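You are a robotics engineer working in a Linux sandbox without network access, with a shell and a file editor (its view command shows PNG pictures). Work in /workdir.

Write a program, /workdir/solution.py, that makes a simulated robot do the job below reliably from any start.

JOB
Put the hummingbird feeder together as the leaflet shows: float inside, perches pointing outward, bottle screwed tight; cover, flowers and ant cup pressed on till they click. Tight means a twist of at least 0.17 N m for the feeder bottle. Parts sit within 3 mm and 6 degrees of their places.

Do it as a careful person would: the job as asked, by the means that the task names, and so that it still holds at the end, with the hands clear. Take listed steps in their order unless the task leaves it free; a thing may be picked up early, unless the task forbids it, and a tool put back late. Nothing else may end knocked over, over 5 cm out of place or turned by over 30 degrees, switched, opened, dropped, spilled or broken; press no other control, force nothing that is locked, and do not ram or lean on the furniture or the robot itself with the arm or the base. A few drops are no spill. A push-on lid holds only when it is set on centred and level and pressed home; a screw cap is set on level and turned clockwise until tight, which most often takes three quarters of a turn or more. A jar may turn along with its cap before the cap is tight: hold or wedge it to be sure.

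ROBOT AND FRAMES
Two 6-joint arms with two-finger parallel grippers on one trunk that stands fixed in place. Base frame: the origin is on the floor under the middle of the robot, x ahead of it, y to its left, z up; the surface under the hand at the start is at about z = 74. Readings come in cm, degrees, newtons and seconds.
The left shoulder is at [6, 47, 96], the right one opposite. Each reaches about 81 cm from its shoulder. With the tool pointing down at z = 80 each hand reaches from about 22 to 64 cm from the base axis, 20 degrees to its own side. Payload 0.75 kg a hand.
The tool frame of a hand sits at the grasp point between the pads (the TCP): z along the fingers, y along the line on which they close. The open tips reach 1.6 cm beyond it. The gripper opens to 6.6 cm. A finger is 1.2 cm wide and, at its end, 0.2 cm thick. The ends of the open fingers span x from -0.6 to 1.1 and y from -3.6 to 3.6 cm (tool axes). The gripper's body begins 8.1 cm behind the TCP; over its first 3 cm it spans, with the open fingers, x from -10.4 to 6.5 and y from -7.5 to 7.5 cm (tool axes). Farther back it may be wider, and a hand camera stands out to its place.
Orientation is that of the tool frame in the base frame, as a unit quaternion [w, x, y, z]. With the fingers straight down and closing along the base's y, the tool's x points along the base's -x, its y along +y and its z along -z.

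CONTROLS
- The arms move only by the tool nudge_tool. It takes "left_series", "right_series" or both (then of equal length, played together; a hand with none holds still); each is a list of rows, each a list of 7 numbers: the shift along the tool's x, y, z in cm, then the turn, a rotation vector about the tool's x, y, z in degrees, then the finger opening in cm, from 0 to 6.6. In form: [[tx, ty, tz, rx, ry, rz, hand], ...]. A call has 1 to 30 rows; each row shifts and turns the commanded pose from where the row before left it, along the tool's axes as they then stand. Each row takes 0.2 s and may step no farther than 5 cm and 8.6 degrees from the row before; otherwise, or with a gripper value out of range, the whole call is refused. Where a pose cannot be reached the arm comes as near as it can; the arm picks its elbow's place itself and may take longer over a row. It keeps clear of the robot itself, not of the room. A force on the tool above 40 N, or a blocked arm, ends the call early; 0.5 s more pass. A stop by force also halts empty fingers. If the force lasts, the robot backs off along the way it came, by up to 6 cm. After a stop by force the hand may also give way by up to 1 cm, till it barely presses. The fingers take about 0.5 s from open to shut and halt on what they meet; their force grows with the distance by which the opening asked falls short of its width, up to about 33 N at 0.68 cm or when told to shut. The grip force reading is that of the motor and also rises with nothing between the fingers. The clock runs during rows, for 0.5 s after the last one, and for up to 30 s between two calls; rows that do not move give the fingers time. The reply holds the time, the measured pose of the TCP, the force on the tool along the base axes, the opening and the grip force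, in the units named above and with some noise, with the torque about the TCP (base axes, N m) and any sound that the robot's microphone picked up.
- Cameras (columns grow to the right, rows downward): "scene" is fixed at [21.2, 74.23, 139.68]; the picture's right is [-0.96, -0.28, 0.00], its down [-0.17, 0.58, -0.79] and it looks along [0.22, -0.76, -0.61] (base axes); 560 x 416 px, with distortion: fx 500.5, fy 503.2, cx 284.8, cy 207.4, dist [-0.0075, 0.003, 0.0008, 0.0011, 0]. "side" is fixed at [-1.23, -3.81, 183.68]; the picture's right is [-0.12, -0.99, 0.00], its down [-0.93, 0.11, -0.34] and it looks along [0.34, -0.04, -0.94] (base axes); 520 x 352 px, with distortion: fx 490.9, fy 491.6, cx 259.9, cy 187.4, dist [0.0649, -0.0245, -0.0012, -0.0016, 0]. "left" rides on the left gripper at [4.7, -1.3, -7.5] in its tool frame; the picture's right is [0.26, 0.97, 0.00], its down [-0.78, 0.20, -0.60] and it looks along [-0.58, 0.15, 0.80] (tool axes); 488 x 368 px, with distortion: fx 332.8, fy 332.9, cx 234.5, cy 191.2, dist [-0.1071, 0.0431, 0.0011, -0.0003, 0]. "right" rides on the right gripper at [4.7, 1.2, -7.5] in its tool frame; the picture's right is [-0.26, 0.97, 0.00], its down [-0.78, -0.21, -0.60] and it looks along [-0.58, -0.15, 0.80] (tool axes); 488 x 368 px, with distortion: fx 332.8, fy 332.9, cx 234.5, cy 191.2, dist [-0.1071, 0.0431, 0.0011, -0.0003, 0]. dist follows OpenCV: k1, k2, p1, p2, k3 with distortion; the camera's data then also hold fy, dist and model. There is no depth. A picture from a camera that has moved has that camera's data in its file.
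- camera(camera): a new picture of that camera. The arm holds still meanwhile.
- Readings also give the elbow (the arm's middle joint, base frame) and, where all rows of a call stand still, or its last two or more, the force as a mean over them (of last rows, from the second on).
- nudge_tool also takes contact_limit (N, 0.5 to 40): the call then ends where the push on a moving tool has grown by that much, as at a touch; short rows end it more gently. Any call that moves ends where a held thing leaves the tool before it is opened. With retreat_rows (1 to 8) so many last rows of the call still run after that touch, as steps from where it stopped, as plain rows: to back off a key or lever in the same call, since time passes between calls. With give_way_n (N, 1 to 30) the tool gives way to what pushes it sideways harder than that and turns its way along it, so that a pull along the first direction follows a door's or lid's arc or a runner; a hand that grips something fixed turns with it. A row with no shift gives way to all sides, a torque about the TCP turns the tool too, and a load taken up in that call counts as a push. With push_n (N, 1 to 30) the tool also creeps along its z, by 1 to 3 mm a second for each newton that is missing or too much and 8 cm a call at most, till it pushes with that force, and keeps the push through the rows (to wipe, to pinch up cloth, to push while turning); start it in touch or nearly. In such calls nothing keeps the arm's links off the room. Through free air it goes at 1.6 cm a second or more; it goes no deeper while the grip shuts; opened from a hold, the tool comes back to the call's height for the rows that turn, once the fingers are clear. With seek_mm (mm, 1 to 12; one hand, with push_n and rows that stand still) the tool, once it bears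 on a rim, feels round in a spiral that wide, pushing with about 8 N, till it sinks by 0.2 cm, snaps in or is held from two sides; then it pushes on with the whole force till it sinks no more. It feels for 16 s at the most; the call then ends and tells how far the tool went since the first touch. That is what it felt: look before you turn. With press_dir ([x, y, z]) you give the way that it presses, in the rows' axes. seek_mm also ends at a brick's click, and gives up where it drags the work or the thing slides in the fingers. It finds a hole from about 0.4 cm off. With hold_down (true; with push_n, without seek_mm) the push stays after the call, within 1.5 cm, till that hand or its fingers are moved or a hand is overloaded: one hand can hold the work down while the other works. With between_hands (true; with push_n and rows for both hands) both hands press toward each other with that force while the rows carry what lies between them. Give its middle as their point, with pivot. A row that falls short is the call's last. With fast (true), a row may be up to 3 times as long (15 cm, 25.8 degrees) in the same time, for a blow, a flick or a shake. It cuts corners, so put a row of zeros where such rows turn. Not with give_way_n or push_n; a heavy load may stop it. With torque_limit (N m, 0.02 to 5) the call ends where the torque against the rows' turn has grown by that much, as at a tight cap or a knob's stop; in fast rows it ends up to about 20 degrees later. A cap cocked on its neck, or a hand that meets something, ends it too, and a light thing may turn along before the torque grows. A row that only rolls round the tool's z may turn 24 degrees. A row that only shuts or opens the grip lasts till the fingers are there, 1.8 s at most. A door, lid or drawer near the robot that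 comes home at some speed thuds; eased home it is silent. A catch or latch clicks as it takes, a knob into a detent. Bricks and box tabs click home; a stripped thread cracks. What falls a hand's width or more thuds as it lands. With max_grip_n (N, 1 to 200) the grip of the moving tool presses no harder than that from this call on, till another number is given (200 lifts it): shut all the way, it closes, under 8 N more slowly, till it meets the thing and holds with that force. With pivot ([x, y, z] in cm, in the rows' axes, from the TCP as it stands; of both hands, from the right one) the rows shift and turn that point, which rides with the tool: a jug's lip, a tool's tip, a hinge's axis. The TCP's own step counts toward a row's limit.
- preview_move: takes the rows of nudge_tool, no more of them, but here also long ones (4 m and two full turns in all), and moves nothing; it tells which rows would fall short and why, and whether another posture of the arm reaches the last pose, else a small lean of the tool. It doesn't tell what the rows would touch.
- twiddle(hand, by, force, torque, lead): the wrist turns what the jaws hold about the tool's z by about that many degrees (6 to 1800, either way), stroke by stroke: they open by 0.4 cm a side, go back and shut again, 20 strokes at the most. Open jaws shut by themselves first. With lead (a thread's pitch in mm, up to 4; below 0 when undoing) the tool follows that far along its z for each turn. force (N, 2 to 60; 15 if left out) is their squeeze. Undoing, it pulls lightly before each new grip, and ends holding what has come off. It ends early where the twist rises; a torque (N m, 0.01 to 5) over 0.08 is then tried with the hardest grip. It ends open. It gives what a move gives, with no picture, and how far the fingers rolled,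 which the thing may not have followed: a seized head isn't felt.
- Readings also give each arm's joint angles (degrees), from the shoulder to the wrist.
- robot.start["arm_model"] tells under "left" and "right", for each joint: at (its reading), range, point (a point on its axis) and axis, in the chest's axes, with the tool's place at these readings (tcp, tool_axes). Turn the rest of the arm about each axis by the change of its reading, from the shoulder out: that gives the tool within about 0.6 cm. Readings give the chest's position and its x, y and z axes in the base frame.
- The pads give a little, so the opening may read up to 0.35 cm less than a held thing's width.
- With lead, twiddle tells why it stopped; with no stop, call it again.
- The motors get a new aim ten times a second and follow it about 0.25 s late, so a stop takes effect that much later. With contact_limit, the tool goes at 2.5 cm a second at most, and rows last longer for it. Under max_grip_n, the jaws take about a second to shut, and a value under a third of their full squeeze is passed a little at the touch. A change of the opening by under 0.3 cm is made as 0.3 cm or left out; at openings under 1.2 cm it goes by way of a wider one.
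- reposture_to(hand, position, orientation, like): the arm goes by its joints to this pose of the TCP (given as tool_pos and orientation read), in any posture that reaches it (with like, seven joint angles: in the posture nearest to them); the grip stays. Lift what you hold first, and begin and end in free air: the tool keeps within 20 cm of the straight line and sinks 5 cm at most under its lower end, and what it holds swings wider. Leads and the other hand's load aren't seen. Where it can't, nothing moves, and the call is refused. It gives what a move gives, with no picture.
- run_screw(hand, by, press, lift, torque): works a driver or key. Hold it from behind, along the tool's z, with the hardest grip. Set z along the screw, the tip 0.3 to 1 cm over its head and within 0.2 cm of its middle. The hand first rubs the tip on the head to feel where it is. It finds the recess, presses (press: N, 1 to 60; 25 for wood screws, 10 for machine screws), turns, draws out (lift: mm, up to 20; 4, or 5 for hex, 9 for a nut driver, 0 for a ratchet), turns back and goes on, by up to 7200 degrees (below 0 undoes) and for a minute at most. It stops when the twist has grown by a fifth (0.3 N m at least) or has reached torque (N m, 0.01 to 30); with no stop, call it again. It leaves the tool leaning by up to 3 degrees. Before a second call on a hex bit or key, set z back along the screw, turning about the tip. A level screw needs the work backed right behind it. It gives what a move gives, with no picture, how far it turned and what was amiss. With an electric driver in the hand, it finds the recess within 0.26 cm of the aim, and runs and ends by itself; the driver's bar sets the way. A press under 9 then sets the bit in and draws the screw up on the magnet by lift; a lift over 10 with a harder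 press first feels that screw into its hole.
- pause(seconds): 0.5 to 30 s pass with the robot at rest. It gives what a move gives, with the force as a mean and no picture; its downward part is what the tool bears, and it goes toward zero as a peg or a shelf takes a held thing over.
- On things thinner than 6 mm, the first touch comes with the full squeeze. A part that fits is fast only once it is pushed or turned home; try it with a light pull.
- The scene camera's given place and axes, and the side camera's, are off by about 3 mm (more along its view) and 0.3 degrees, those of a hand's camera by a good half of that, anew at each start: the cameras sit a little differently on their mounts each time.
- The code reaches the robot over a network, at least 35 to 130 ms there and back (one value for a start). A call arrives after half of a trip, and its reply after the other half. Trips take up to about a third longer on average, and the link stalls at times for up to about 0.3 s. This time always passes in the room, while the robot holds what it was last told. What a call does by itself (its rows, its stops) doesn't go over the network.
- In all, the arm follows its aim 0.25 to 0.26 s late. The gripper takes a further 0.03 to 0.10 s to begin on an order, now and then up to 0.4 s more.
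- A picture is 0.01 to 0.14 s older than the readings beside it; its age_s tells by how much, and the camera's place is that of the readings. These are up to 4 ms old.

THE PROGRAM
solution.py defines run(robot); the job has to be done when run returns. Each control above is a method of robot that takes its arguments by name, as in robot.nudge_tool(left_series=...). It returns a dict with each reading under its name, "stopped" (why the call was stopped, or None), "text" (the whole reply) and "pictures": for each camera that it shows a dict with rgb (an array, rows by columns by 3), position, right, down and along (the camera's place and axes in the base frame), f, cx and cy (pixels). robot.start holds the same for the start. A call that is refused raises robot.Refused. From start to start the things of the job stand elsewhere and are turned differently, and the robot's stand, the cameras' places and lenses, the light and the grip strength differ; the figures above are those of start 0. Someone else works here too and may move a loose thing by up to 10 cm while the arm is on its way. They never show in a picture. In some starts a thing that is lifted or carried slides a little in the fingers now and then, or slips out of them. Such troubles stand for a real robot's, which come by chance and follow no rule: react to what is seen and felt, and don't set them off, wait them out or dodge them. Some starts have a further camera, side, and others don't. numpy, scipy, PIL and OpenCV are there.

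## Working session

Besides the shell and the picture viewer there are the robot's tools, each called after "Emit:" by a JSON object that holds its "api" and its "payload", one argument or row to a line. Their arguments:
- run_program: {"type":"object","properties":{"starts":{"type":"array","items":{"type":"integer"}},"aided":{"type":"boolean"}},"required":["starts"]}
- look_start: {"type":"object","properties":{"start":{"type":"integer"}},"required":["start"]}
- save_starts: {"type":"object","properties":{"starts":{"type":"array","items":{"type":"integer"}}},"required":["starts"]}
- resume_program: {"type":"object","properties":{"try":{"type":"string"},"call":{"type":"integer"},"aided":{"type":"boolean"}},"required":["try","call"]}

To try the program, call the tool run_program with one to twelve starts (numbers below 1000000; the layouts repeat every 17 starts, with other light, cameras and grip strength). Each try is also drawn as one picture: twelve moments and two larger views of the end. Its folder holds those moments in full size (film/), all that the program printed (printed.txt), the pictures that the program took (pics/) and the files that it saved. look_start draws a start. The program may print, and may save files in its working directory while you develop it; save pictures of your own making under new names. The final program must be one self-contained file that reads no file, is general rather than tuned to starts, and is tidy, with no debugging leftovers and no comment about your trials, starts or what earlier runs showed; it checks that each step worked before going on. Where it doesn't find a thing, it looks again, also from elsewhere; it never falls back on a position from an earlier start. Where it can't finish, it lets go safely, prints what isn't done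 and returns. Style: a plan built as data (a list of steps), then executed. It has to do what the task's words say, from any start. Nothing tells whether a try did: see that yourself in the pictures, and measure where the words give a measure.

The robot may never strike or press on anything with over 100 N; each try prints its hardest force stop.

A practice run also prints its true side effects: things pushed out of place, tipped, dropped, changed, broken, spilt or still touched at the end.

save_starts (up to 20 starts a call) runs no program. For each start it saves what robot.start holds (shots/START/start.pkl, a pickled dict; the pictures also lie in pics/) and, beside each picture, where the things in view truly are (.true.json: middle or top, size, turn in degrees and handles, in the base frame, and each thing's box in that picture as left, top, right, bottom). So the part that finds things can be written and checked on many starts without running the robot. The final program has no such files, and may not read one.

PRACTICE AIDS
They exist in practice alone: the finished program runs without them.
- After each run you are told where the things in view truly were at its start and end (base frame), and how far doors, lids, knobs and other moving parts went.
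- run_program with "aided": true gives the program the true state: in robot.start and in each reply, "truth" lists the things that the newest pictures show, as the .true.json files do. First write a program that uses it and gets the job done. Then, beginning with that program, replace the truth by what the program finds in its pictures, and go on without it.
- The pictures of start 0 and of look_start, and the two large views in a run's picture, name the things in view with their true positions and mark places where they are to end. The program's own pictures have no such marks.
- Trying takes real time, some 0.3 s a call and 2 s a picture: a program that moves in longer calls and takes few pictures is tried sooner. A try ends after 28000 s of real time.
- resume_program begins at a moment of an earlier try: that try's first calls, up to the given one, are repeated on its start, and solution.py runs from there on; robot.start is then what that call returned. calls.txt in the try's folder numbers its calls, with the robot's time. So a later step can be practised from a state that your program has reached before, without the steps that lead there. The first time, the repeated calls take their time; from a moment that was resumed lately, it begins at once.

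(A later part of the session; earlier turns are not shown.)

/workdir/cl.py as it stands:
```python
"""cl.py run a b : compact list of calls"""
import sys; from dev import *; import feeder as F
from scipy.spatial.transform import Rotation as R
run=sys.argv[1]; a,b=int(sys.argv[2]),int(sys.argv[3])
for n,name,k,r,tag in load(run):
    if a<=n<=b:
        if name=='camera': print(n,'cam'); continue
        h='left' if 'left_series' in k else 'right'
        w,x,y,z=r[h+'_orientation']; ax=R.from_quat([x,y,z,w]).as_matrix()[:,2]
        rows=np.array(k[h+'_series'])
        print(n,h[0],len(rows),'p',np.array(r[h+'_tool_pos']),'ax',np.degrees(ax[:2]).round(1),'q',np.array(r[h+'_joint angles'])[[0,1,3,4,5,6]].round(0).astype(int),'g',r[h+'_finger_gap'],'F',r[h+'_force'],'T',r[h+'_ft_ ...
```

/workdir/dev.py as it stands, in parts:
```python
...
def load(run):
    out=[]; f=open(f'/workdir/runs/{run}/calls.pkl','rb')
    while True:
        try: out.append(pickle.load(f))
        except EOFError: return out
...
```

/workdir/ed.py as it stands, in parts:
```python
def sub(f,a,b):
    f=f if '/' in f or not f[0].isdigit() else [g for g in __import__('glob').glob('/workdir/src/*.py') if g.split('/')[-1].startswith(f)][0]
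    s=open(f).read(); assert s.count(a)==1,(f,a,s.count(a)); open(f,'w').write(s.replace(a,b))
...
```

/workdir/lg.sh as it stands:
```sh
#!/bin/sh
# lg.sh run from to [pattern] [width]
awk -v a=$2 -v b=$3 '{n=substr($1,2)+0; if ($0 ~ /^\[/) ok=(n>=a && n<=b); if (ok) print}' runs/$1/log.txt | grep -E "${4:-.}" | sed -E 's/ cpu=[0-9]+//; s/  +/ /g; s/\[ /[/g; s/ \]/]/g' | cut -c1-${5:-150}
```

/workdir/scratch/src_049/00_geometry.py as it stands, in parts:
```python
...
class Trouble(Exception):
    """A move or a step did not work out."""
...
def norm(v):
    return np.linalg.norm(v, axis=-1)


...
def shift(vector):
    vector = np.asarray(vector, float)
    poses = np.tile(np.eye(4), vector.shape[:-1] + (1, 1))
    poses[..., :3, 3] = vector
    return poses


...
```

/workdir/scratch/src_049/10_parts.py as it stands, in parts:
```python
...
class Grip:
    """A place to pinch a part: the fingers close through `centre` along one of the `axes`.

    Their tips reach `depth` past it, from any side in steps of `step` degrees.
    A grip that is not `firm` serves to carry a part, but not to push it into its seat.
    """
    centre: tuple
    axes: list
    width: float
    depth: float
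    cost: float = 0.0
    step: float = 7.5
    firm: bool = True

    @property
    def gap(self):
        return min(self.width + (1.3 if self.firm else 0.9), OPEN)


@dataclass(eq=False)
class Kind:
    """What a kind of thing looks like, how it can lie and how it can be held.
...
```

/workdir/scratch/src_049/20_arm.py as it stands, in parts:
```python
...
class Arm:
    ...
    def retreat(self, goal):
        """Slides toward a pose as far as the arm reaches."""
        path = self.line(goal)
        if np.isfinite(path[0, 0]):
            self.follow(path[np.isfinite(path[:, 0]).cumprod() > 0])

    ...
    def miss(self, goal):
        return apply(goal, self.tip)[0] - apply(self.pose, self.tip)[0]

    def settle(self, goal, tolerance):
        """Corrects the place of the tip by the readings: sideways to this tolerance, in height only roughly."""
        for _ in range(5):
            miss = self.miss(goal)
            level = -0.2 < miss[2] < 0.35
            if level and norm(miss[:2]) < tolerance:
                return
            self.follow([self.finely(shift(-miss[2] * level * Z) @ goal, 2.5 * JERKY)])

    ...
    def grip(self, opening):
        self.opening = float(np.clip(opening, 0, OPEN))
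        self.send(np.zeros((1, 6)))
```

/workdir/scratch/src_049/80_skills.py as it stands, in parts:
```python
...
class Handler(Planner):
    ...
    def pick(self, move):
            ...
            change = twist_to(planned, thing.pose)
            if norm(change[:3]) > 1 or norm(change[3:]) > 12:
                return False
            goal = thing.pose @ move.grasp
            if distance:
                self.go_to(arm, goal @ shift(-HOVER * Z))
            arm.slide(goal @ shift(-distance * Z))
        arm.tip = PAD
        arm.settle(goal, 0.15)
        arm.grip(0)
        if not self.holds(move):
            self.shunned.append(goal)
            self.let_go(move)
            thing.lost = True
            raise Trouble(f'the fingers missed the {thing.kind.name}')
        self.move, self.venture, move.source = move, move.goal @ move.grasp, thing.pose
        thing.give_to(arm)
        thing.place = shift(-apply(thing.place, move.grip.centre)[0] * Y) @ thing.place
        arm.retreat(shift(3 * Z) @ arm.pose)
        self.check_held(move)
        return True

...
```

```bash
cd /workdir && python cl.py 049_start200 440 456; ./lg.sh 049_start200 406 470 . 170 | tail -22; cat > s1.py <<'E'
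import sys,glob,os
from dev import *
import numpy as np
# vertical force in the last reading before each shutting of the fingers
out=[]
for d in sorted(glob.glob('runs/04[689]_start*')):
    run=os.path.basename(d); prev=None
    for n,name,k,r,tag in load(run):
        if name!='nudge_tool': continue
        h='left' if 'left_series' in k else 'right'
        rows=np.array(k[h+'_series'])
        if len(rows)==1 and not rows[0,:6].any() and rows[0,6]==0 and prev is not None and prev[0]==h and prev[2]>0:
            out.append((prev[1][2],run,n))
        prev=(h,r[h+'_force'],rows[-1,6])
f=np.array([o[0] for o in out]); print(len(f),np.percentile(f,[0,5,50,90,95,99,100]))
print(sorted(out)[-15:])
E
python s1.py
```

```text
440 r 12 p [19.45  1.84 92.5 ] ax [  3.7 -18.6] q [ 78  49  40  -8 108   3] g 2.58 F [0.4, 1.1, -1.3] T [0.1, 0.02, 0.01]  
441 cam
442 r 15 p [ 23.35 -24.95  81.68] ax [-11.5   4.6] q [ 44  10 132  16  45 -68] g 1.28 F [1.9, 2.5, -0.9] T [-0.03, 0.07, 0.0]  
443 cam
444 r 1 p [ 24.01 -25.18  80.68] ax [-11.8   4.1] q [ 43  12 131  16  44 -71] g 1.28 F [-1.0, -0.2, 1.4] T [-0.04, 0.08, -0.01]  
445 r 3 p [ 23.27 -25.1   78.2 ] ax [-11.7   4.5] q [ 44  16 133  18  38 -74] g 1.28 F [0.4, 0.7, 1.9] T [-0.07, 0.05, 0.03]  
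446 cam
447 r 3 p [ 22.78 -24.69  76.15] ax [-12.3   3.9] q [ 45  20 132  20  36 -75] g 1.36 F [-1.2, -6.7, 18.3] T [0.0, 0.22, 0.1]  
448 r 1 p [ 22.81 -24.64  76.13] ax [-12.3   4. ] q [ 45  20 132  20  35 -75] g 1.42 F [-1.3, -7.1, 27.1] T [0.08, 0.36, 0.09]  
449 r 1 p [ 22.83 -24.66  76.16] ax [-12.4   4. ] q [ 45  20 132  20  36 -75] g 1.36 F [-1.0, -3.0, 11.9] T [0.09, 0.07, 0.05]  stopped in row 1 (righ
450 r 3 p [ 23.51 -24.98  78.77] ax [-12.1   3.5] q [ 44  15 132  17  41 -72] g 1.28 F [0.3, -0.7, -2.5] T [0.06, -0.08, -0.03]  
451 r 1 p [ 23.94 -25.71  81.66] ax [-13.1   3.1] q [ 42  11 130  15  48 -71] g 1.28 F [-0.1, -0.4, -1.9] T [0.04, -0.06, -0.05]  
452 cam
453 r 1 p [ 23.97 -25.24  80.87] ax [-12.    3.3] q [ 43  12 131  15  45 -70] g 1.28 F [0.4, 1.0, 1.9] T [-0.02, 0.07, 0.03]  
454 r 3 p [ 23.38 -24.95  78.13] ax [-12.    3.4] q [ 44  16 132  17  40 -72] g 1.28 F [0.3, 0.1, 1.6] T [-0.02, 0.06, 0.02]  
455 cam
456 r 3 p [ 22.56 -24.51  75.8 ] ax [-12.1   3.8] q [ 46  20 133  20  34 -74] g 1.28 F [0.6, 0.5, 2.2] T [-0.07, 0.06, 0.02]  
[413 t=551] grip right 1.28 [-0.2 0.9 3.9] 33.1
[415 t=552] measure_held perch 0.98/41 [0.02 0. 0.05 -0.37 0.16 0.05] ERR [-0.5 0.1 0.] tilt 38/38
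[417 t=558] measure_held perch 1.00/42 [0.03 0.05 0.02 -0.05 0.05 -0.39] ERR [-0.4 0.3 -0.1] tilt 3/2
[417 t=558] locate feeder 0.948370415435425 [0.2 0.1 -0.01 -0.08 -0.05 -0.44] score 0.95 share 0.99 pts 109 ERR [-0.3 0.3 0.] tilt 0/0
[420 t=560] measure_held perch 0.72/29 [0.01 0.01 -0.01 0.16 -0.22 -0.51] ERR [-0.2 0.3 0.] tilt 1/1
[420 t=560] locate feeder 0 [0. 0. -0.04 0.08 0.05 -0.] score 0.75 share 0.57 pts 45 ERR [-0.3 0.3 0.] tilt 0/0
[435 t=576] SINK 0.00 snapped 0 0.02,0.10,1.60/1,1,0 0.04,0.15,1.51/-2,-5,1 0.01,0.12,1.43/-1,-4,1 -0.00,0.13,1.42/-0,-0,3 -0.01,0.02,1.08/-2,-3,1 0.01,0.05,0.61/-0,-1,-0
[439 t=579] locate feeder 0 [0. 0. 0. -0. -0. -0.] score 0.86 share 0.77 pts 40 ERR [-0.3 0.2 0.] tilt 0/0
[441 t=582] locate feeder 0.8725727854674907 [-0.03 0.09 0.03 0. -0.03 -0.75] score 0.87 share 0.79 pts 150 ERR [-0.3 0.2 0.] tilt 0/0
[441 t=582] sits perch True [0. 0. 0. 0. -0. 0.] share 0.94 pts 76 ERR [-0.2 0.3 0.1] tilt 0/0
[441 t=582] STEP 12 set perch 4 in, pointing outward
[441 t=582] MOVE next_move 11.8 perch right w 0.4 tilts 15 15 from [22.01 -23.84 74.56] up [-0.61 -0. 0.79] to [43.81 -28.85 76.03] RELAY
[443 t=587] locate perch 0.826541556193843 [0.15 -0.03 -0.07 -0.05 0.42 0.66] score 0.83 share 0.76 pts 111 ERR [-0.3 0.2 0.] tilt 38/38
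[446 t=589] locate perch 0.8191586458679058 [-0.02 0.01 -0.05 -0.39 0.38 0.04] score 0.82 share 0.75 pts 213 ERR [-0.4 0.2 -0.] tilt 37/38
[449 t=592] send right 1 {} gap 1.36 F [-1.0, -3.0, 11.9] T [0.09, 0.07, 0.05] {'stopped': 'stopped in row 1 (right hand): the force on the tool passed its limit at 40 N 
[449 t=592] PRINT the right arm was stopped: stopped in row 1 (right hand): the force on the tool passed its limit at 40 N (the readings are from after the stop); the com
[450 t=593] MOVE next_move 16.1 perch right w 0.4 tilts 15 15 from [22.13 -23.87 74.45] up [-0.61 -0.01 0.79] to [43.81 -28.85 76.03] RELAY
[452 t=595] locate perch 0.8517548412728928 [-0.06 0.07 -0.02 -0.29 -0.17 0.17] score 0.85 share 0.83 pts 103 ERR [-0.4 0.2 -0.1] tilt 37/38
[455 t=597] locate perch 0.7581978927058247 [0.05 0. 0.02 0.01 -0.28 -0.25] score 0.76 share 0.64 pts 163 ERR [-0.4 0.2 -0.] tilt 37/38
[459 t=602] grip right 0.36 [-1.6 0.9 8.9] 33.1
[461 t=603] measure_held perch 0.89/79 [0.09 0.19 0.07 0.24 -0. -1.08] ERR [-0.5 0.2 -0.] tilt 37/36
[463 t=609] measure_held perch 0.89/78 [0.04 0.11 -0.06 0.28 0.06 -0.38] ERR [-0.2 0.1 0.1] tilt 37/37
709 [-2.8 -1.1  0.6  1.6  1.7  2.4  4.8]
[(2.1, '048_start196', 371), (2.1, '049_start205', 78), (2.2, '046_start186', 154), (2.3, '046_start181', 237), (2.3, '048_start190', 155), (2.3, '048_start195', 157), (2.4, '046_start175', 521), (2.4, '048_start193', 307), (2.4, '049_start207', 391), (2.5, '048_start197', 462), (2.5, '049_start208', 76), (2.9, '049_start203', 281), (3.3, '049_start207', 485), (3.7, '048_start190', 473), (4.8, '046_start179', 458)]
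```

```bash
cd /workdir && sed -i "s#runs/04\[689\]_start\*#runs/0[34][0-9]_start*#" s1.py && cat > s1.py <<'E'
import sys,glob,os
from dev import *
import numpy as np
out=[]
for d in sorted(glob.glob('runs/0[34][0-9]_start*')):
    run=os.path.basename(d); prev=None
    if not os.path.exists(d+'/calls.pkl'): continue
    try:
      for n,name,k,r,tag in load(run):
        if name!='nudge_tool': continue
        h='left' if 'left_series' in k else 'right'
        rows=np.array(k[h+'_series'])
        if len(rows)==1 and not rows[0,:6].any() and rows[0,6]==0 and prev is not None and prev[0]==h and prev[2]>0:
            out.append((prev[1][2],run,n))
        prev=(h,r[h+'_force'],rows[-1,6])
    except Exception as e: print(run,e)
f=np.array([o[0] for o in out]); print(len(f),np.percentile(f,[0,5,50,90,95,99,100]))
print(sorted(out)[-15:])
E
time python s1.py
for k in flower perch float cover bottle "ant cup"; do echo "== $k"; grep -H "measure_held $k" runs/04[4-9]_*/log.txt | sed -E "s#runs/([^/]*)/log.txt:\[([0-9]+) .*measure_held $k ([0-9.]+)/([0-9]+).*ERR(.*)#\3 \4 \1 \2 \5#" | sort -n | head -12; done
```

```text
2277 [-2.8  -1.    0.6   1.6   1.8   2.42  7.6 ]
[(2.9, '049_start203', 281), (3.0, '039_start165', 78), (3.3, '038_start153', 205), (3.3, '049_start207', 485), (3.5, '033_start45', 288), (3.7, '048_start190', 473), (3.8, '030_start34', 84), (4.2, '038_start148', 76), (4.3, '040_start164', 272), (4.5, '036_start131', 316), (4.8, '046_start179', 458), (5.1, '041_start164', 270), (6.9, '037_start148', 77), (7.5, '037_start148', 158), (7.6, '037_start150', 247)]
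== flower
0.30 22 049_start199 196  [ 0.2 -0.2 -0.5] tilt 2/21
0.31 23 049_start199 279  [ 0.1 -0.8 -0.4] tilt 0/19
0.32 23 049_start199 201  [ 0.1 -0.8 -0.3] tilt 0/18
0.33 24 049_start199 254  [ 0.1 -0.8 -0.4] tilt 0/19
0.33 25 049_start199 223  [ 0.1 -0.8 -0.5] tilt 1/21
0.33 25 049_start199 226  [ 0.1 -0.8 -0.4] tilt 0/20
0.34 25 049_start199 251  [ 0.1 -0.8 -0.4] tilt 1/20
0.35 27 049_start199 198  [ 0.1 -0.8 -0.4] tilt 2/20
0.37 37 046_start180 280  [-0.   0.3 -0.1] tilt 1/2
0.37 37 046_start180 464  [-0.   0.3 -0.1] tilt 1/3
0.46 43 048_start193 213  [ 0.9 -0.2 -0.1] tilt 2/2
0.50 50 046_start180 375  [ 0.   0.3 -0. ] tilt 0/2
== perch
0.37 63 048_start187 721  [-0.2 -0.  -0.2] tilt 37/37
0.37 64 048_start187 723  [ 0.3 -0.  -0.1] tilt 2/1
0.53 18 047_start185 424  [-0.3 -0.2 -0. ] tilt 1/0
0.57 13 046_start183 425  [-0.4  0.1  0. ] tilt 0/1
0.57 17 049_start202 404  [-0.2 -0.1 -0.1] tilt 1/1
0.59 16 048_start196 344  [-0.1  0.5  0. ] tilt 0/0
0.63 19 049_start200 327  [-0.3  0.1 -0. ] tilt 0/1
0.63 19 049_start201 281  [ 0.2 -0.4 -0.1] tilt 1/1
0.65 122 048_start187 726  [ 0.3 -0.3  0.3] tilt 12/1
0.66 21 046_start177 354  [-0.3  0.2  0.1] tilt 1/1
0.68 52 046_start186 466  [0.3 0.4 0.1] tilt 10/10
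0.69 20 048_start197 469  [-0.1  0.1 -0.1] tilt 1/1
== float
0.48 61 048_start193 79  [ 1.  -0.2  0.1] tilt 0/1
0.61 81 049_start209 80  [ 0.  -0.1 -0. ] tilt 1/1
0.64 84 048_start192 89  [ 0.1 -0.2  0.1] tilt 1/0
0.64 85 046_start182 81  [-0.  -0.4 -0.1] tilt 1/1
0.66 85 048_start193 84  [ 0.7 -0.1  0.1] tilt 1/0
0.68 82 049_start199 82  [-0.  -0.4 -0.1] tilt 1/1
0.69 84 048_start190 85  [-0.1 -0.1  0.2] tilt 1/1
0.71 93 049_start208 83  [-0.1 -0.   0.1] tilt 0/2
0.73 95 046_start180 83  [-0.2  0.3  0.1] tilt 1/1
0.73 98 048_start197 84  [-0.2  0.3  0.1] tilt 1/1
0.74 86 049_start205 80  [0.1 0.  0.1] tilt 0/0
0.75 92 048_start190 90  [-0.1 -0.   0. ] tilt 0/1
== cover
0.58 135 048_start187 117  [ 0.4  0.1 -0.1] tilt 1/1
0.59 136 049_start204 118  [-0.3  0.4  0.1] tilt 0/0
0.69 112 049_start204 120  [ 0.1  0.4 -0. ] tilt 13/14
0.69 121 049_start206 120  [1.2 0.1 0. ] tilt 9/9
0.69 95 046_start185 147  [-0.2 -0.   0.1] tilt 12/12
0.72 136 048_start187 119  [ 0.3  0.1 -0.1] tilt 16/17
0.73 175 049_start206 118  [1.  0.1 0.1] tilt 1/0
0.74 110 045_start162 145  [-0.3  0.2  0.2] tilt 10/10
0.76 105 046_start175 121  [0.1 0.1 0.1] tilt 9/8
0.79 114 049_start199 138  [-0.2 -0.4  0.1] tilt 11/11
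0.79 130 046_start182 117  [-0.1 -0.4  0.1] tilt 11/11
0.79 131 049_start204 124  [-0.1  0.3  0. ] tilt 18/18
== bottle
0.38 92 048_start195 628  [-0.6  0.3 -0.1] tilt 15/17
0.40 100 049_start205 635  [0.4 0.  0.1] tilt 6/9
0.40 148 048_start197 550  [0.  0.1 0.1] tilt 15/16
0.42 115 049_start207 549  [-0.1 -0.2  0.1] tilt 0/1
0.43 123 048_start195 541  [-0.4 -0.2 -0. ] tilt 0/5
0.44 107 048_start194 570  [-0.4  0.3  0.2] tilt 21/21
0.44 108 048_start194 566  [-0.4  0.2  0.1] tilt 8/8
0.44 111 049_start205 466  [-0.2 -0.1  0.1] tilt 10/12
0.44 129 049_start205 554  [ 0.3 -0.   0. ] tilt 0/6
0.44 154 048_start192 647  [ 0.1 -0.  -0.1] tilt 14/14
0.45 155 046_start180 757  [-0.   0.1  0.1] tilt 10/9
0.46 184 046_start175 604  [ 0.1  0.1 -0.1] tilt 1/1
== ant cup
0.47 31 049_start209 623  [0.2 0.1 0. ] tilt 5/5
0.58 37 046_start186 629  [0.6 0.4 0.1] tilt 4/4
0.70 96 048_start187 947  [ 0.5 -0.2  0. ] tilt 0/1
0.73 97 049_start204 651  [-0.2  0.3  0.1] tilt 1/0
0.78 79 049_start201 594  [ 0.2 -0.3  0.1] tilt 0/1
0.79 116 048_start187 942  [ 0.5 -0.2 -0. ] tilt 2/2
0.80 92 049_start205 750  [ 0.2 -0.   0.1] tilt 4/5
0.80 97 048_start188 632  [ 0.3 -0.   0.2] tilt 8/8
0.82 102 048_start198 627  [-0.6  0.2 -0.1] tilt 17/17
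0.83 101 049_start203 697  [0.5 0.3 0. ] tilt 5/5
0.83 91 046_start184 580  [ 0.2 -0.4  0.1] tilt 0/1
0.84 105 049_start205 742  [0.2 0.1 0.1] tilt 5/4
real	0m7.309s
user	0m7.286s
sys	0m0.104s
```

```bash
cd /workdir && cat > s2.py <<'E'
from ed import *
sub('20','''    @property
    def eye(self):''','''    @property
    def bears(self):
        """Whether the tool presses down by more than the friction of the joints accounts for."""
        return self.force[2] > 15

    @property
    def eye(self):''')
sub('20','''            if level and norm(miss[:2]) < tolerance:
                return''','''            if self.bears or level and norm(miss[:2]) < tolerance:
                return''')
sub('80','''        arm.settle(goal, 0.15)
        arm.grip(0)
''','''        arm.settle(goal, 0.15)
        if arm.bears:
            arm.retreat(arm.pose @ shift(-2.5 * Z))
            raise Trouble(f'the fingers have come down on something at the {thing.kind.name}')
        arm.grip(0)
''')
E
python s2.py; awk 'length>125 {print FILENAME": "FNR": "$0}' src/*.py; sed -n 1,40p src/00_geometry.py
```

```text
src/10_parts.py: 122:                 grips=[Grip(apply(seat, np.array(grip.centre))[0], grip.axes, grip.width, grip.depth) for grip in COVER.grips])
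src/35_recognition.py: 168:     far, right, left = ahead * ((xs > 58) & (xs < 90)), aside * (np.abs(ys + 63.5) < 18.5), aside * (np.abs(ys - 63.5) < 18.5)
src/35_recognition.py: 196:         if min(size) > 2.5 and 5 < max(size) < 25 and allowed(spot) and all(block.distance(spot[None]) > 1 for block in blocks):
src/50_room.py: 9:         trunk = [box((-30, 18.5), (-64, 64), (0, 83.6))] + [arm.shoulder + box((-8, 8), (-8, 8), (-20, 7)) for arm in self.arms]
src/50_room.py: 10:         self.furniture = [fixture('table', (-50, 150), (-150, 150), (0, TABLE)), Thing(Kind('trunk', None, trunk), np.eye(4))]
src/60_scene.py: 4: SLIDES = twisted(shift(PAD), grid((-0.8, -0.4, 0, 0.4, 0.8), [0], (-0.4, 0, 0.4, 0.8), [0], (-30, -12, 0, 12, 30), [0])) @ shift(-PAD)
src/60_scene.py: 43:         return (spot[:2] > self.table[0]).all() and (spot[:2] < self.table[1]).all() and (behind[0] < 0 or abs(behind[1]) > 21)
src/60_scene.py: 162:         return candidates(view, thing.kind, hidden, lambda spot: norm((spot - thing.centre)[:2]) < reach and self.on_table_top(spot))
src/60_scene.py: 230:             slid = max((fit([(view, hidden)], kind, pose, SLID, (14, 9, 5, 3, 2), tool[:3, :3], worth=50) for pose in starts),
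src/70_planner.py: 17:         tools = frames[:, None, None] @ turn(Y, np.arange(-180, 180, grip.step))[:, None] @ about_z(2) @ shift(grip.depth * Z - PAD)
src/70_planner.py: 74:             cost += 4 * (norm(origin(tools) - origin(pose)) < 2) * (np.sum(tools[..., :3, :3] * pose[:3, :3], (-2, -1)) > 2.9)
src/70_planner.py: 146:         places = [(spots[index], crowded[index], yaw, drop) for index in chosen for yaw in about_z(12) for drop in kind.drops]
src/70_planner.py: 149:         return let_go, resting, np.array([crowd + angle_between(drop[0][2, :3], drop[1][2, :3]) / 40 for _, crowd, _, drop in places])
src/70_planner.py: 157:         lowest = (hands @ levels[:, :3].T + levels[:, 3] - TABLE - np.r_[np.zeros(12), np.full(len(HAND_BODY), 0.6)][:, None]).min(1)
src/70_planner.py: 198:                 row[few] = self.effort(arm, places[stage][place] @ poses[few], [grips[i] for i in few], 3, self.obstacles(thing, arm))
src/70_planner.py: 238:         allowed = self.room_for(track, others[1:]) > min(self.room_for(centre[None], others[1:]), thing.kind.looks.radius) - 0.2
src/70_planner.py: 241:         costs = np.where(allowed, [self.strain(arm, strokes).max(0) + stretch(arm, track[:, -1], 48) for arm in self.arms], np.inf)
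src/70_planner.py: 245:             if min(self.clearance(arm, postures, 0, others).min(), self.clearance(arm, postures[:2], 0, [thing]).min()) > 0.3:
src/70_planner.py: 257:             cost += np.min([30 * stretch(arm, spots, 53) + 50 * np.isnan(arm.solve(above)[..., 0]).all(0) for arm in self.arms], 0)
src/70_planner.py: 285:         cramped = np.where(room > 9.6, np.square(np.maximum([13 - room, 18 - headroom, 33 - spots[:, 0]], 0)).sum(0) / 4, np.inf)
src/70_planner.py: 288:         cost = self.site_cost(spots, joints) + cramped + np.minimum(afterwards - (afterwards + cramped).min(), 3 * RELAY_COST)
src/90_assembly.py: 47:             seated = [part for part in parts if norm(twist_to(part.pose, goals.poses) / SEATED_WITHIN).min() < kind.clarity ** -2]
src/90_assembly.py: 70:         """Looks anew at the parts which no hand can bring to their place; if that does not help, moves the feeder or one of them."""
src/90_assembly.py: 111:             cover = fit([self.sight(view, feeder)], COVER, feeder.pose @ self.cover_seat, np.r_[SEATED[:3], 0.01, 0.01, 3], (4, 3, 2))
"""Assembles the hummingbird feeder with two arms and their hand cameras.

Lengths are in cm, angles in degrees; poses are 4 x 4 matrices in the base frame.
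"""
import itertools
from collections import Counter
from dataclasses import dataclass, field
from functools import cache

import cv2
import numpy as np
from scipy.spatial.transform import Rotation

X, Y, Z = np.eye(3)
TABLE = 74.0
OPEN = 6.6


class Trouble(Exception):
    """A move or a step did not work out."""


# ---------------------------------------------------------------- geometry

def norm(v):
    return np.linalg.norm(v, axis=-1)


def unit(v):
    return v / (norm(v)[..., None] + 1e-12)


def angle_between(a, b):
    return np.degrees(np.arccos(np.clip((unit(a) * unit(b)).sum(-1), -1, 1)))


def rot(vector):
    """The poses that turn by these rotation vectors."""
    vector = np.asarray(vector, float)
    poses = np.tile(np.eye(4), vector.shape[:-1] + (1, 1))
```

```bash
cd /workdir && cat src/60_scene.py
```

```text
# ---------------------------------------------------------------- knowing where things are

FEEDER_MARKS = lathe((8.5, 1), (6, 2.6), sides=12)
SLIDES = twisted(shift(PAD), grid((-0.8, -0.4, 0, 0.4, 0.8), [0], (-0.4, 0, 0.4, 0.8), [0], (-30, -12, 0, 12, 30), [0])) @ shift(-PAD)
SHIFTS = shift(np.vstack([grid((-1, 0, 1), [0], (0, 0.7, 1.4)), 0.3 * Y, -0.3 * Y]))


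def marks_of(thing):
    """A few points spread over a thing."""
    points = thing.kind.looks.points
    return apply(thing.pose, points[::1 + len(points) // 40])


class Scene(Room):
    """The room together with the ways of finding things in it and of keeping track of them."""

    def __init__(self, robot):
        super().__init__(robot)
        self.table = np.array([[18, -80], [90, 80]])
        self.leaflet = fixture('leaflet', (0, 1), (-1, 1), (0, 1), shift([200, 0, 0]))
        self.feeder = self.cover_seat = None

    def all_of(self, kind):
        return [thing for thing in self.things if thing.kind is kind]

    def mounted(self, kind):
        return [thing for thing in self.all_of(kind) if thing.holder is self.feeder]

    def loose(self, kind):
        return [thing for thing in self.all_of(kind) if thing.holder is None]

    def empty_seats(self, joint):
        """For each seat that is still empty, the poses in which a part may sit in it."""
        seats = self.cover_seat @ joint.seats if joint.on_cover else joint.seats
        return [self.feeder.pose @ seat @ about_z(joint.spins) for seat in seats
                if all(norm(origin(seat) - origin(part.place)) > 1 for part in self.mounted(joint.kind))]

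    def tall_things(self, beside):
        return [bottle for bottle in self.all_of(BOTTLE) if not bottle.is_on(beside)]

    def on_table_top(self, spot):
        behind = apply(inv(self.leaflet.pose), spot)[0]
        return (spot[:2] > self.table[0]).all() and (spot[:2] < self.table[1]).all() and (behind[0] < 0 or abs(behind[1]) > 21)

    def caps_base(self, thing):
        """Whether this is the cover and lies loosely on the base, which looks much like it."""
        return thing.kind is COVER and thing.holder is None and norm((thing.centre - self.feeder.centre)[:2]) < 3

    def sight(self, view, thing):
        """A view with the pixels that tell nothing about this thing: what is before it or of its colour."""
        eye = origin(view.camera)

        def hides(other):
            if other is thing or other.kind in BLOCKS or other is self.feeder and self.caps_base(thing):
                return False
            if other.kind.colour == thing.kind.colour or (other.kind.colour, thing.kind.colour) == ('red', 'pink'):
                return True
            if thing.is_on(other) or thing.is_on(view.arm):
                return False
            if other is self.feeder and (thing.lost or norm((thing.centre - other.centre)[:2]) < 8):
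                return False
            return other.is_on(thing) or norm(other.centre - eye) < norm(thing.centre - eye)

        return view, view.hiding(filter(hides, self.things))

    def spotted(self, kind, views, known, spread=RESTING):
        """Matches of a kind to whatever the known things leave unexplained in the views, the surest first."""
        matches = []
        for view in views:
            hidden = view.hiding([thing for thing in known if thing.kind not in BLOCKS] + [self.leaflet], 5)
            for blob in candidates(view, kind, hidden, self.on_table_top):
                match = recognise([(view, hidden)], kind, blob, spread)
                if match.score > 0.5:
                    match.score *= min(1, 0.55 + 0.5 * in_sight(view, kind, match.pose, hidden))
                    matches.append(match)
        return sorted(matches, key=lambda match: -match.score)

    def discover(self, kind, views):
        """Adds the parts of a kind that are still missing and that the views show."""
        for match in self.spotted(kind, views, self.things):
            thing = Thing(kind, match.pose)
            apart = all(other.distance(thing.centre[None]) > 0.4 * kind.looks.radius
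                        for other in self.things if other.kind not in BLOCKS)
            if match.score > 0.45 and apart and len(self.all_of(kind)) < kind.count:
                thing.lost = match.score < 0.65 or thing.lies_oddly
                self.things.append(thing)

    # the first look round

    def sweep(self, arm, aside):
        """Pictures of an arm's half of the table from above."""
        side, views = arm.side, []
        near = [shift([24, (y + aside) * side, 99]) @ turn(Y, 14) for y in (58, 41, 23, 5)]
        far = [shift([42, (y + aside) * side, 100]) @ turn(Z, -side * yaw) @ turn(Y, -4)
               for y, yaw in ((8, 8), (25, 0), (41, 0), (58, 0))]
        self.use(arm)
        arm.grip(OPEN)
        for pose in near + far:
            self.go(arm, arm.solve(pose @ DOWN))
            views.append(self.photograph(arm))
        return views

    def calibrate(self):
        """Looks at the base in many postures, which shows how the arms differ from their readings."""
        calibration, base = Calibration(self.arms), self.feeder
        for arm in self.arms[::-1]:
            self.use(arm)
            postures, used = [], 0
            while used < 8 and len(postures) < 13:
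                postures.append(self.viewpoint(arm, apply(base.pose, FEEDER_MARKS), (23, 34), postures, slant=50))
                self.go(arm, postures[-1])
                view = self.photograph(arm)
                match = self.search(base, [(view, view.blocked)], LOOSE, LOOSE)
                if match.score > 0.7 and match.points > 100:
                    change = twist_to(base.pose, match.pose)
                    if not calibration.stays or norm(change[[0, 1, 5]] / [1, 1, 6]) > (1 if used > 1 else 5):
                        calibration.begin_stay(match.pose)
                    calibration.add(view, match)
                    base.pose, used = calibration.stays[-1], used + 1
            if used < 5:
                raise Trouble(f'the {arm.hand} camera does not see the base')

    def survey(self):
        """Calibrates both arms and finds the furniture and all parts."""
        self.things, self.feeder, views = [], None, []
        self.furniture[2:] = [fixture('things', (18, 100), (-100, 100), (0, 88)),
                              fixture('leaflet', (0, 30), (-100, 100), (0, 31), shift([48, 0, TABLE]) @ turn(Y, 29.7))]
        for aside in (0, 8, 4):
            for arm in self.arms:
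                views += self.sweep(arm, aside)
                remove_cast(arm, [view for view in views if view.arm is arm])
            if self.feeder is None:
                match = best_of(self.spotted(BASE, views, [], LOOSE))
                if match.score < 0.7:
                    continue
                self.feeder = Thing(BASE, on_table(BASE, levelled(match.pose)))
                self.things.append(self.feeder)
                self.calibrate()
                self.table = np.array(find_table(views))
                self.leaflet = find_leaflet(views, self.table[1, 0])
            for kind in PARTS[1:]:
                self.discover(kind, views)
            if all(len(self.all_of(kind)) == kind.count for kind in PARTS):
                break
        if self.feeder is None:
            raise Trouble('the base is nowhere to be seen')
        self.things += find_blocks(views, self.things, self.on_table_top)
        (_, right), (far, left) = self.table
        self.furniture[2:] = [self.leaflet, fixture('wall', (far, 200), (-200, 200), (0, 200)),
                              fixture('ledge', (far - 7, 200), (-200, 200), (96, 200)),
                              fixture('neighbour', (0, 200), (-200, right), (0, 92)),
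                              fixture('neighbour', (0, 200), (left, 200), (0, 92))]

    # looking again

    def feeder_stands_flat(self):
        pose = self.feeder.pose
        return abs(pose[2, 3] - TABLE) < 0.8 and angle_between(axis_of(pose), Z) < 4

    def blobs_near(self, thing, sight, reach=16):
        view, hidden = sight
        return candidates(view, thing.kind, hidden, lambda spot: norm((spot - thing.centre)[:2]) < reach and self.on_table_top(spot))

    def is_borne(self, thing, pose):
        """Whether a thing in this pose would have anything to lie on."""
        return self.room_for(apply(pose, thing.kind.bulk.points)[None], self.obstacles(thing))[0] < 2

    def search(self, thing, sights, near, anew):
        """The best match of a thing close to where it was or, failing that, in its neighbourhood."""
        kind = thing.kind
        match = refine(sights, kind, thing.pose, near)
        if match.score < 0.8 or thing.lost and thing is not self.feeder:
            blobs_near = self.blobs_near(thing, sights[-1])
            other = best_of(recognise(sights, kind, blob, anew) for blob in blobs_near)
            if max(match.score, other.score) < 0.75 and len(sights) > 1:
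                turns = ANY_TURN if kind in (PERCH, FLOWER, FLOAT) else None
                odd = [recognise(sights, kind, blob, LOOSE, turns) for blob in blobs_near]
                odd = best_of(match for match in odd if match.score and self.is_borne(thing, match.pose))
                other = odd if odd.score > other.score + 0.05 else other
            match = other if other.score > match.score + 0.03 else match
        match.pose = spun_like(kind, match.pose, thing.pose)
        return match

    def locate(self, thing, views):
        """Updates a thing's pose from pictures; returns how well they show it there, or 0 if they do not."""
        level = thing is self.feeder and self.feeder_stands_flat()
        if level:
            thing.pose = on_table(BASE, levelled(thing.pose))
        match = self.search(thing, [self.sight(view, thing) for view in views], LEVEL if level else KNOWN, RESTING)
        scant = match.points < 50 or match.share < 0.45 if thing is self.feeder else match.points < 25
        if scant or match.score < (0.72 if self.caps_base(thing) else 0.55):
            return 0
        thing.pose = match.pose
        return match.score

    def inspect(self, arm, thing):
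        """Looks at a thing from near, and if it is gone, round about from higher up; one that is not found is forgotten."""
        self.use(arm)
        if not self.load(arm):
            self.open_if_free(arm, OPEN)
        size, expected, postures, views, there = thing.kind.looks.radius, thing.centre, [], [], True
        for attempt in range(8):
            points, distances = marks_of(thing), (13 + size, 18 + size)
            if not there:
                points, distances = thing.centre + lathe((5, 0), (11, 0), sides=12), (27, 36)
            postures.append(self.viewpoint(arm, points, distances, postures, 35, self.tall_things(thing)))
            self.go(arm, postures[-1])
            views = views[-1:] + [self.photograph(arm)]
            there = self.locate(thing, views)
            plain = there > 0.75 and thing.kind is not PERCH and not thing.lies_oddly and norm(thing.centre - expected) < 1.5
            if there and len(views) > 1 or plain and not attempt:
                thing.lost = False
                return
            if not there:
                sight = self.sight(views[-1], thing)
                there = len(views) > 1 and self.locate(thing, views[-1:]) or self.blobs_near(thing, sight, 3)
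                views = views if there or self.blobs_near(thing, sight) else []
        if thing is self.feeder:
            raise Trouble(f'the {thing.kind.name} is not where it was')
        self.things.remove(thing)

    def measure_held(self, view, thing):
        """Fits the part between the fingers: as it was or, if that suits the picture badly, as it may have slid."""
        kind, tool, (_, hidden) = thing.kind, view.arm.pose, self.sight(view, thing)
        match = fit([(view, hidden)], kind, thing.pose, HELD, (8, 5, 3, 2), tool[:3, :3], worth=25)
        if match.share < 0.85:
            poses = tool @ SLIDES @ thing.place
            overlaps = [overlap(view.covered(pose, kind.solids), view.coloured(kind.colour), hidden) for pose in poses]
            starts = (*poses[np.argsort(overlaps)[-2:]], *tool @ SHIFTS @ thing.place)
            slid = max((fit([(view, hidden)], kind, pose, SLID, (14, 9, 5, 3, 2), tool[:3, :3], worth=50) for pose in starts),
                       key=lambda slid: slid.share * (slid.points > 1.1 * match.points))
            if slid.share > max(match.share + 0.15, 0.6 * kind.clarity) and slid.points > 1.1 * match.points:
                match = slid
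        if match.share > 0.35 and match.points >= 15:
            thing.pose = match.pose
        return match

    def sits(self, view, thing):
        """Whether a picture shows a part in the place where it has been put; None if that place is hidden."""
        view, hidden = self.sight(view, thing)
        if in_sight(view, thing.kind, thing.pose, hidden) > 0.3:
            match = refine([(view, hidden)], thing.kind, thing.pose, SEATED)
            return match.share > 0.75 or match.share > 0.6 and match.score > 0.55
```

```bash
cd /workdir && cat src/70_planner.py
```

```text
# ---------------------------------------------------------------- choosing arm, grasp and goal

HOVER = 5.0
OVER_BOTTLE = 19.0
WRIST_SWEEP = 16.0
RELAY_COST = 4.0
SHOVE = 4.5


@cache
def grasps(kind):
    """All poses of the tool on a part in which the fingers fit round it, and the grip of each."""
    poses, grips = [], []
    for grip in kind.grips:
        across = unit(np.cross(Z + 1e-6 * Y, grip.axes))
        frames = np.array([pose_from([x, y, np.cross(x, y)], grip.centre) for x, y in zip(across, grip.axes)])
        tools = frames[:, None, None] @ turn(Y, np.arange(-180, 180, grip.step))[:, None] @ about_z(2) @ shift(grip.depth * Z - PAD)
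        tools = tools.reshape(-1, 4, 4)
        for gap in (grip.width + 0.4, grip.gap):
            hand = np.vstack([finger(gap, side, z) for side in (-1, 1) for z in np.arange(1.6, -6, -0.3)] + [HAND_BODY])
            tools = tools[kind.bulk.distance(apply(tools, hand)).min(1) > 0.02]
        poses += list(tools)
        grips += [grip] * len(tools)
    return np.array(poses), grips


@dataclass
class Goals:
    """The poses in which a thing may end, the height from which it is lowered and the force that presses it home."""
    poses: np.ndarray
    lift: float
    force: float = 0

    @classmethod
    def of(cls, joint, poses):
        return cls(poses, joint.depth + 2.3, joint.force)


@dataclass
class Move:
    """One carry: an arm takes a thing with a grasp and brings it to a goal, a seat or a spot on the table.

    A part that is let go over the table comes to `rest` in a pose of its own.
    """
    cost: float
    arm: Arm = None
    thing: Thing = None
    grasp: np.ndarray = None
    grip: Grip = None
    goal: np.ndarray = None
    rest: np.ndarray = None
    source: np.ndarray = None


class Planner(Scene):
    """Weighs up the ways of bringing a part somewhere; poses of the tool that have led to trouble are `shunned`."""

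    def __init__(self, robot):
        super().__init__(robot)
        self.shunned = []

    @staticmethod
    def strain(arm, tools):
        """How awkward these poses of the tool are: far from upright or near the ends of the joints' travel."""
        tilt = angle_between(axis_of(tools), -Z)
        cost = np.full(tilt.shape, np.inf)
        cost[tilt < 62] = (tilt[tilt < 62] / 28) ** 2 + 2 * near_ends(arm.solve(tools[tilt < 62]), [10, 12, 25, 40, 15, 25])
        return cost

    def effort(self, arm, tools, grips, lift, obstacles):
        """The cost of having the tool in these poses, with room to come and go, to shut and to lift the part."""
        cost, mounted = self.strain(arm, tools), [thing for thing in obstacles if thing.holder is self.feeder]
        for pose in self.shunned:
            cost += 4 * (norm(origin(tools) - origin(pose)) < 2) * (np.sum(tools[..., :3, :3] * pose[:3, :3], (-2, -1)) > 2.9)
        for grip in set(grips):
            chosen = np.isfinite(cost) & [other is grip for other in grips]
            _, first, same = np.unique(np.int32(np.round(tools[chosen][:, :3].reshape(-1, 12) * 50 + 0.123)), axis=0,
                                       return_index=True, return_inverse=True)
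            poses, room, risk = tools[chosen][first], np.ones(len(first)), 0
            checks = [(way, grip.gap, obstacles, 0) for way in
                      (poses, poses @ shift(-2 * Z), poses @ shift(-HOVER * Z), shift(lift * Z) @ poses)]
            for way, gap, things, margin in checks + [(poses, grip.width, mounted, 0.24)] * bool(mounted):
                postures = arm.solve(way)
                risk = np.maximum(risk, 8 * near_ends(postures, [4, 5, 14, 10, 5, 8]))
                room[np.isinf(risk)] = 0
                for part in np.array_split(np.flatnonzero(room > 0.1), 1 + len(poses) // 200):
                    room[part] = np.minimum(room[part], self.clearance(arm, postures[part], gap, things) - margin)
            cost[chosen] += np.where(room > 0.1, 2 * (1 - room) ** 2 + risk, np.inf)[same.ravel()]
        return cost

    def goals_of(self, joint):
        return Goals.of(joint, np.concatenate(self.empty_seats(joint)))

    def fetching(self, arm, thing):
        """The cost of each grasp on a thing where it lies."""
        poses, grips = grasps(thing.kind)
        others = [other for other in self.obstacles(arm) if other is not thing]
        return self.effort(arm, thing.pose @ poses, grips, 3, others) + [grip.cost for grip in grips]

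    def seating(self, arm, thing, goals, chosen):
        """The cost of each goal with each chosen grasp; a part is best pointed toward the camera and pressed from above."""
        poses, grips = grasps(thing.kind)
        tools = goals.poses[:, None] @ poses[chosen]
        unseen = np.maximum(0.2 - origin(inv(poses[chosen]))[:, 0], 0)
        aslant = (goals.force + 5) / 32 * (angle_between(axis_of(tools), -Z) / 30) ** 4
        points = apply(goals.poses, np.vstack([thing.kind.bulk.points, self.load_points(thing)]))
        cramped = self.room_for(points, self.obstacles(thing, arm, self.feeder)[1:]) < 0.4
        cost = self.effort(arm, tools, [grips[k] for k in chosen], goals.lift, self.obstacles(thing, arm))
        return np.where(cramped[:, None], np.inf, cost + unseen + aslant)

    def direct(self, thing, goals):
        """The best single carry of a thing to one of the goals."""
        poses, grips = grasps(thing.kind)
        best = Move(np.inf)
        for arm in self.arms:
            fetch = np.where([grip.firm for grip in grips], self.fetching(arm, thing), np.inf)
            usable = np.flatnonzero(fetch < min(best.cost, fetch.min() + 6))
            if len(usable):
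                cost = fetch[usable] + self.seating(arm, thing, goals, usable)
                goal, index = least(cost)
                if cost.min() < best.cost:
                    best = Move(cost.min(), arm, thing, poses[usable[index]], grips[usable[index]], goals.poses[goal])
        return best

    def free_spots(self, spared, inset, step=2):
        """Spots on the table top and the free room round each."""
        spots = grid(np.arange(max(self.table[0, 0], 20) + inset, self.table[1, 0] - inset, step),
                     np.arange(self.table[0, 1] + inset, self.table[1, 1] - inset, step), [TABLE])
        spots = spots[[self.on_table_top(spot) for spot in spots]]
        room = np.full(len(spots), 99.0)
        for obstacle in self.obstacles(*spared)[2:]:
            hull = cv2.convexHull(np.float32(apply(obstacle.pose, obstacle.kind.bulk.points)[:, :2]))
            room = np.minimum(room, [-cv2.pointPolygonTest(hull, tuple(map(float, spot[:2])), True) for spot in spots])
        return spots, room

    def places_for(self, thing):
        """Free places on the table: the poses in which to let a thing go, those it comes to rest in, and their cost."""
        kind = thing.kind
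        spots, room = self.free_spots([thing], 5 + kind.looks.radius)
        crowded = np.maximum(kind.looks.radius + 6 - room, 0) ** 2 / 8 + np.where(room < kind.looks.radius + 1.5, np.inf, 0)
        crowded += norm(spots - thing.centre) / 60
        reach = np.array([stretch(arm, spots, 48) for arm in self.arms])
        chosen = {index for score in (*reach, reach.sum(0)) for index in spread_out(spots, score + crowded, 2, 5)}
        if not chosen:
            raise Trouble(f'there is no room for the {kind.name}')
        places = [(spots[index], crowded[index], yaw, drop) for index in chosen for yaw in about_z(12) for drop in kind.drops]
        let_go, resting = (on_table(kind, np.array([shift(spot) @ yaw @ drop[k] @ shift(-kind.looks.centre)
                                                    for spot, _, yaw, drop in places])) for k in (0, 1))
        return let_go, resting, np.array([crowd + angle_between(drop[0][2, :3], drop[1][2, :3]) / 40 for _, crowd, _, drop in places])

    def over_table(self, arm, kind, places):
        """The likely cost of each grasp on a part in each of these free places."""
        poses, grips = grasps(kind)
        hands = np.array([apply(pose, np.vstack([finger(grip.gap, -1, 1.6), finger(grip.gap, 1, 1.6), HAND_BODY]))
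                          for pose, grip in zip(poses, grips)])
        levels, same = np.unique(places[:, 2].round(3), axis=0, return_inverse=True)
        lowest = (hands @ levels[:, :3].T + levels[:, 3] - TABLE - np.r_[np.zeros(12), np.full(len(HAND_BODY), 0.6)][:, None]).min(1)
        place, index = np.nonzero(lowest.T[same.ravel()] > 0.15)
        cost = np.full((len(places), len(poses)), np.inf)
        cost[place, index] = self.strain(arm, places[place] @ poses[index]) + 1.5
        return cost

    def relay(self, thing, goals):
        """The best first carry of a series that lays a part down and takes it anew till it can go to a goal.

        Series are first weighed as on a bare table; the best is checked against the obstacles, till one holds.
        """
        poses, grips = grasps(thing.kind)
        *places, penalty = self.places_for(thing)
        firm, seat = np.flatnonzero([grip.firm for grip in grips]), np.full((2, len(grips)), np.inf)
        for k, arm in enumerate(self.arms):
            seat[k, firm] = self.seating(arm, thing, goals, firm).min(0)
        fetch, extra = np.array([self.fetching(arm, thing) for arm in self.arms]), [grip.cost for grip in grips]
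        put, take = costs = np.float32([[self.over_table(arm, thing.kind, each) for arm in self.arms] for each in places])
        checked = set()
        while True:
            held = seat
            for _ in range(3):
                onward = penalty + RELAY_COST + (take + (held + extra)[:, None]).min((0, 2))
                held = np.minimum(seat, (put + onward[:, None]).min(1))
            total = fetch[:, None] + put + onward[:, None]
            if np.isinf(total.min()):
                return Move(np.inf)
            k, place, index = least(total)
            best = Move(total.min(), self.arms[k], thing, poses[index], grips[index], places[0][place], places[1][place])
            series = set()
            for _ in range(3):
                taker, index = least(take[:, place] + held + extra)
                series |= {(0, k, place), (1, taker, place)}
                if seat[taker, index] <= held[taker, index]:
                    break
                k, place = taker, (put[taker, :, index] + onward).argmin()
            if series <= checked:
                return best
            for stage, k, place in series - checked:
                row, arm = costs[stage, k, place], self.arms[k]
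                few = np.flatnonzero(np.isfinite(row))
                row[few] = self.effort(arm, places[stage][place] @ poses[few], [grips[i] for i in few], 3, self.obstacles(thing, arm))
            checked |= series

    def next_move(self, things, goals):
        """A good carry for one of the things: straight to a goal if that is easy enough."""
        best = Move(np.inf)
        for plan, good_enough in ((self.direct, 3), (self.relay, 12)):
            for thing in sorted(things, key=lambda thing: norm(thing.centre - self.feeder.centre)):
                best = min(best, plan(thing, goals), key=lambda move: move.cost)
                if best.cost < good_enough:
                    break
            if best.cost < 8:
                break
        return best

    def clearing(self, things, goals):
        """The carry that lays aside another loose part, if that keeps the hands from these things or their goals."""
        def gap(other):
            return min(other.distance(thing.centre[None])[0] for thing in (*things, self.feeder))

        for other in sorted((part for kind in PARTS[1:] for part in self.loose(kind) if part not in things), key=gap)[:4]:
            self.things.remove(other)
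            freed = self.next_move(things, goals).arm
            self.things.append(other)
            if freed:
                _, resting, cost = self.places_for(other)
                move = self.direct(other, Goals(resting[cost < cost.min() + 1], 3))
                move.rest = move.goal
                return move
        return Move(np.inf)

    def shove(self, thing):
        """The best stroke of shut fingers that pushes a part along the table toward more room: the arm and its poses."""
        count, others, centre = 3000, self.obstacles(thing), thing.centre * [1, 1, 0] + (TABLE + 0.7) * Z
        ways = turn(Z, self.random.uniform(0, 360, count))[:, :3, 0]
        tips = centre + (((marks_of(thing) - centre) @ ways.T).min(0) - 1.2)[:, None] * ways
        tools = shift(tips) @ self.leaning_tools(count, 25) @ shift(-PAD)
        strokes = shift(np.linspace(0, SHOVE + 1.2, 5)[:, None, None] * ways) @ tools
        strokes = np.concatenate([[strokes[0] @ shift(-HOVER * Z)], strokes, [strokes[-1] @ shift(-HOVER * Z)]])
        track = centre + np.linspace(0, SHOVE, 6)[:, None] * ways[:, None]
        allowed = self.room_for(track, others[1:]) > min(self.room_for(centre[None], others[1:]), thing.kind.looks.radius) - 0.2
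        allowed &= [self.on_table_top(spot) for spot in centre + 2 * SHOVE * ways]
        room = np.minimum(self.room_for(track[:, -1:], others[1:]), self.room_for(track[:, -1:] + 10 * Z, others[1:]) - 3)
        costs = np.where(allowed, [self.strain(arm, strokes).max(0) + stretch(arm, track[:, -1], 48) for arm in self.arms], np.inf)
        costs -= np.minimum(room, 6)
        for k, index in np.transpose(np.unravel_index(np.argsort(costs, None)[:np.isfinite(costs).sum()], costs.shape)):
            arm, postures = self.arms[k], self.arms[k].solve(strokes[:, index])
            if min(self.clearance(arm, postures, 0, others).min(), self.clearance(arm, postures[:2], 0, [thing]).min()) > 0.3:
                return arm, strokes[:, index]
        raise Trouble(f'no hand gets at the {thing.kind.name}')

    def site_cost(self, spots, joints):
        """A rough measure of how hard it is to put on these kinds of part while the feeder stands on the spots."""
        onto, cost = np.array([stretch(arm, spots, 51) for arm in self.arms]), np.zeros(len(spots))
        for part in (part for joint in joints for part in self.loose(joint.kind)):
            fetch = np.array([stretch(arm, part.centre, 55) for arm in self.arms])
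            cost += np.minimum((fetch[:, None] + onto).min(0) - fetch.min(), onto.min(0) + 2 * RELAY_COST)
        if BOTTLE_IN_NECK in joints:
            above = shift(spots * [1, 1, 0] + (TABLE + OVER_BOTTLE + 1) * Z) @ DOWN @ about_z(2)[:, None]
            cost += np.min([30 * stretch(arm, spots, 53) + 50 * np.isnan(arm.solve(above)[..., 0]).all(0) for arm in self.arms], 0)
            cost += 20 * np.maximum(WRIST_SWEEP - self.room_for(origin(above[0])[:, None] + 4 * Z, self.furniture[2:]), 0)
        return cost

    def hindrance(self, site, joints):
        """How much is in the way of the hands at the empty seats while the feeder stands in this pose."""
        home, self.feeder.pose, cost = self.feeder.pose, site, 0
        for joint in joints:
            part, firm = Thing(joint.kind, site), np.flatnonzero([grip.firm for grip in grasps(joint.kind)[1]])
            for poses in self.empty_seats(joint):
                easiest = min(self.seating(arm, part, Goals.of(joint, poses[::3]), firm).min() for arm in self.arms)
                cost += np.clip(easiest - RELAY_COST, 0, 40)
        self.feeder.pose = home
        return cost

    def hems_in(self, joints):
        """Whether a part that is still to come lies close by the feeder where no hand gets at it."""
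        near = [part for joint in joints for part in self.loose(joint.kind) if norm(part.centre - self.feeder.centre) < 14]
        return any(all(np.isinf(self.fetching(arm, part)).all() for arm in self.arms) for part in near)

    def better_site(self, joints, later):
        """The carry of the feeder to a place that suits the joints better; its cost is net of that gain.

        Those that come `later` count only as far as they would spare it a second carry.
        """
        feeder = self.feeder
        spots, room = self.free_spots([feeder], 9, step=1)
        headroom = self.room_for(spots[:, None] + 12 * Z, self.furniture[2:] + self.tall_things(feeder))
        cramped = np.where(room > 9.6, np.square(np.maximum([13 - room, 18 - headroom, 33 - spots[:, 0]], 0)).sum(0) / 4, np.inf)
        spots, cramped = np.vstack([spots, feeder.centre]), np.r_[cramped, 0]
        afterwards = self.site_cost(spots, later)
        cost = self.site_cost(spots, joints) + cramped + np.minimum(afterwards - (afterwards + cramped).min(), 3 * RELAY_COST)
        staying = self.hindrance(feeder.pose, joints) + 80 * self.hems_in(joints) if self.feeder_stands_flat() else 500
        cost = cost[:-1] - cost[-1] - staying
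        best = Move(np.inf)
        for index in spread_out(spots, cost, 8, 4):
            if cost[index] < min(best.cost - 1, -RELAY_COST):
                move = self.direct(feeder, Goals(shift(spots[index]) @ about_z(12), 3))
                if move.cost + cost[index] < best.cost:
                    move.cost += cost[index] + self.hindrance(move.goal, joints)
                    best = min(best, move, key=lambda move: move.cost)
        return best


def least(costs):
    """The indices of the least entry."""
    return np.unravel_index(costs.argmin(), costs.shape)


def near_ends(postures, margins):
    """A cost that grows to 1 for each joint as it crosses its margin to an end of its travel."""
    inside = np.maximum(1 - np.minimum(postures - JOINT_LOW, JOINT_HIGH - postures) / margins, 0)
    return np.nan_to_num(np.square(inside).sum(-1), nan=np.inf, posinf=np.inf)


def distance_from(arm, spots):
    return norm((spots - arm.shoulder)[..., :2])


def stretch(arm, spots, easy):
    """A cost that grows as spots lie farther from an arm's shoulder than is easy, or very close to it."""
    distance = distance_from(arm, spots)
    return (distance - np.clip(distance, 43, easy)) ** 2 / 50


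def spread_out(spots, cost, count, apart):
    """The indices of the cheapest few spots that lie well apart."""
    chosen = []
    for index in np.argsort(cost)[:np.isfinite(cost).sum()]:
        if len(chosen) < count and all(norm(spots[index] - spots[other]) >= apart for other in chosen):
            chosen.append(index)
    return chosen
```

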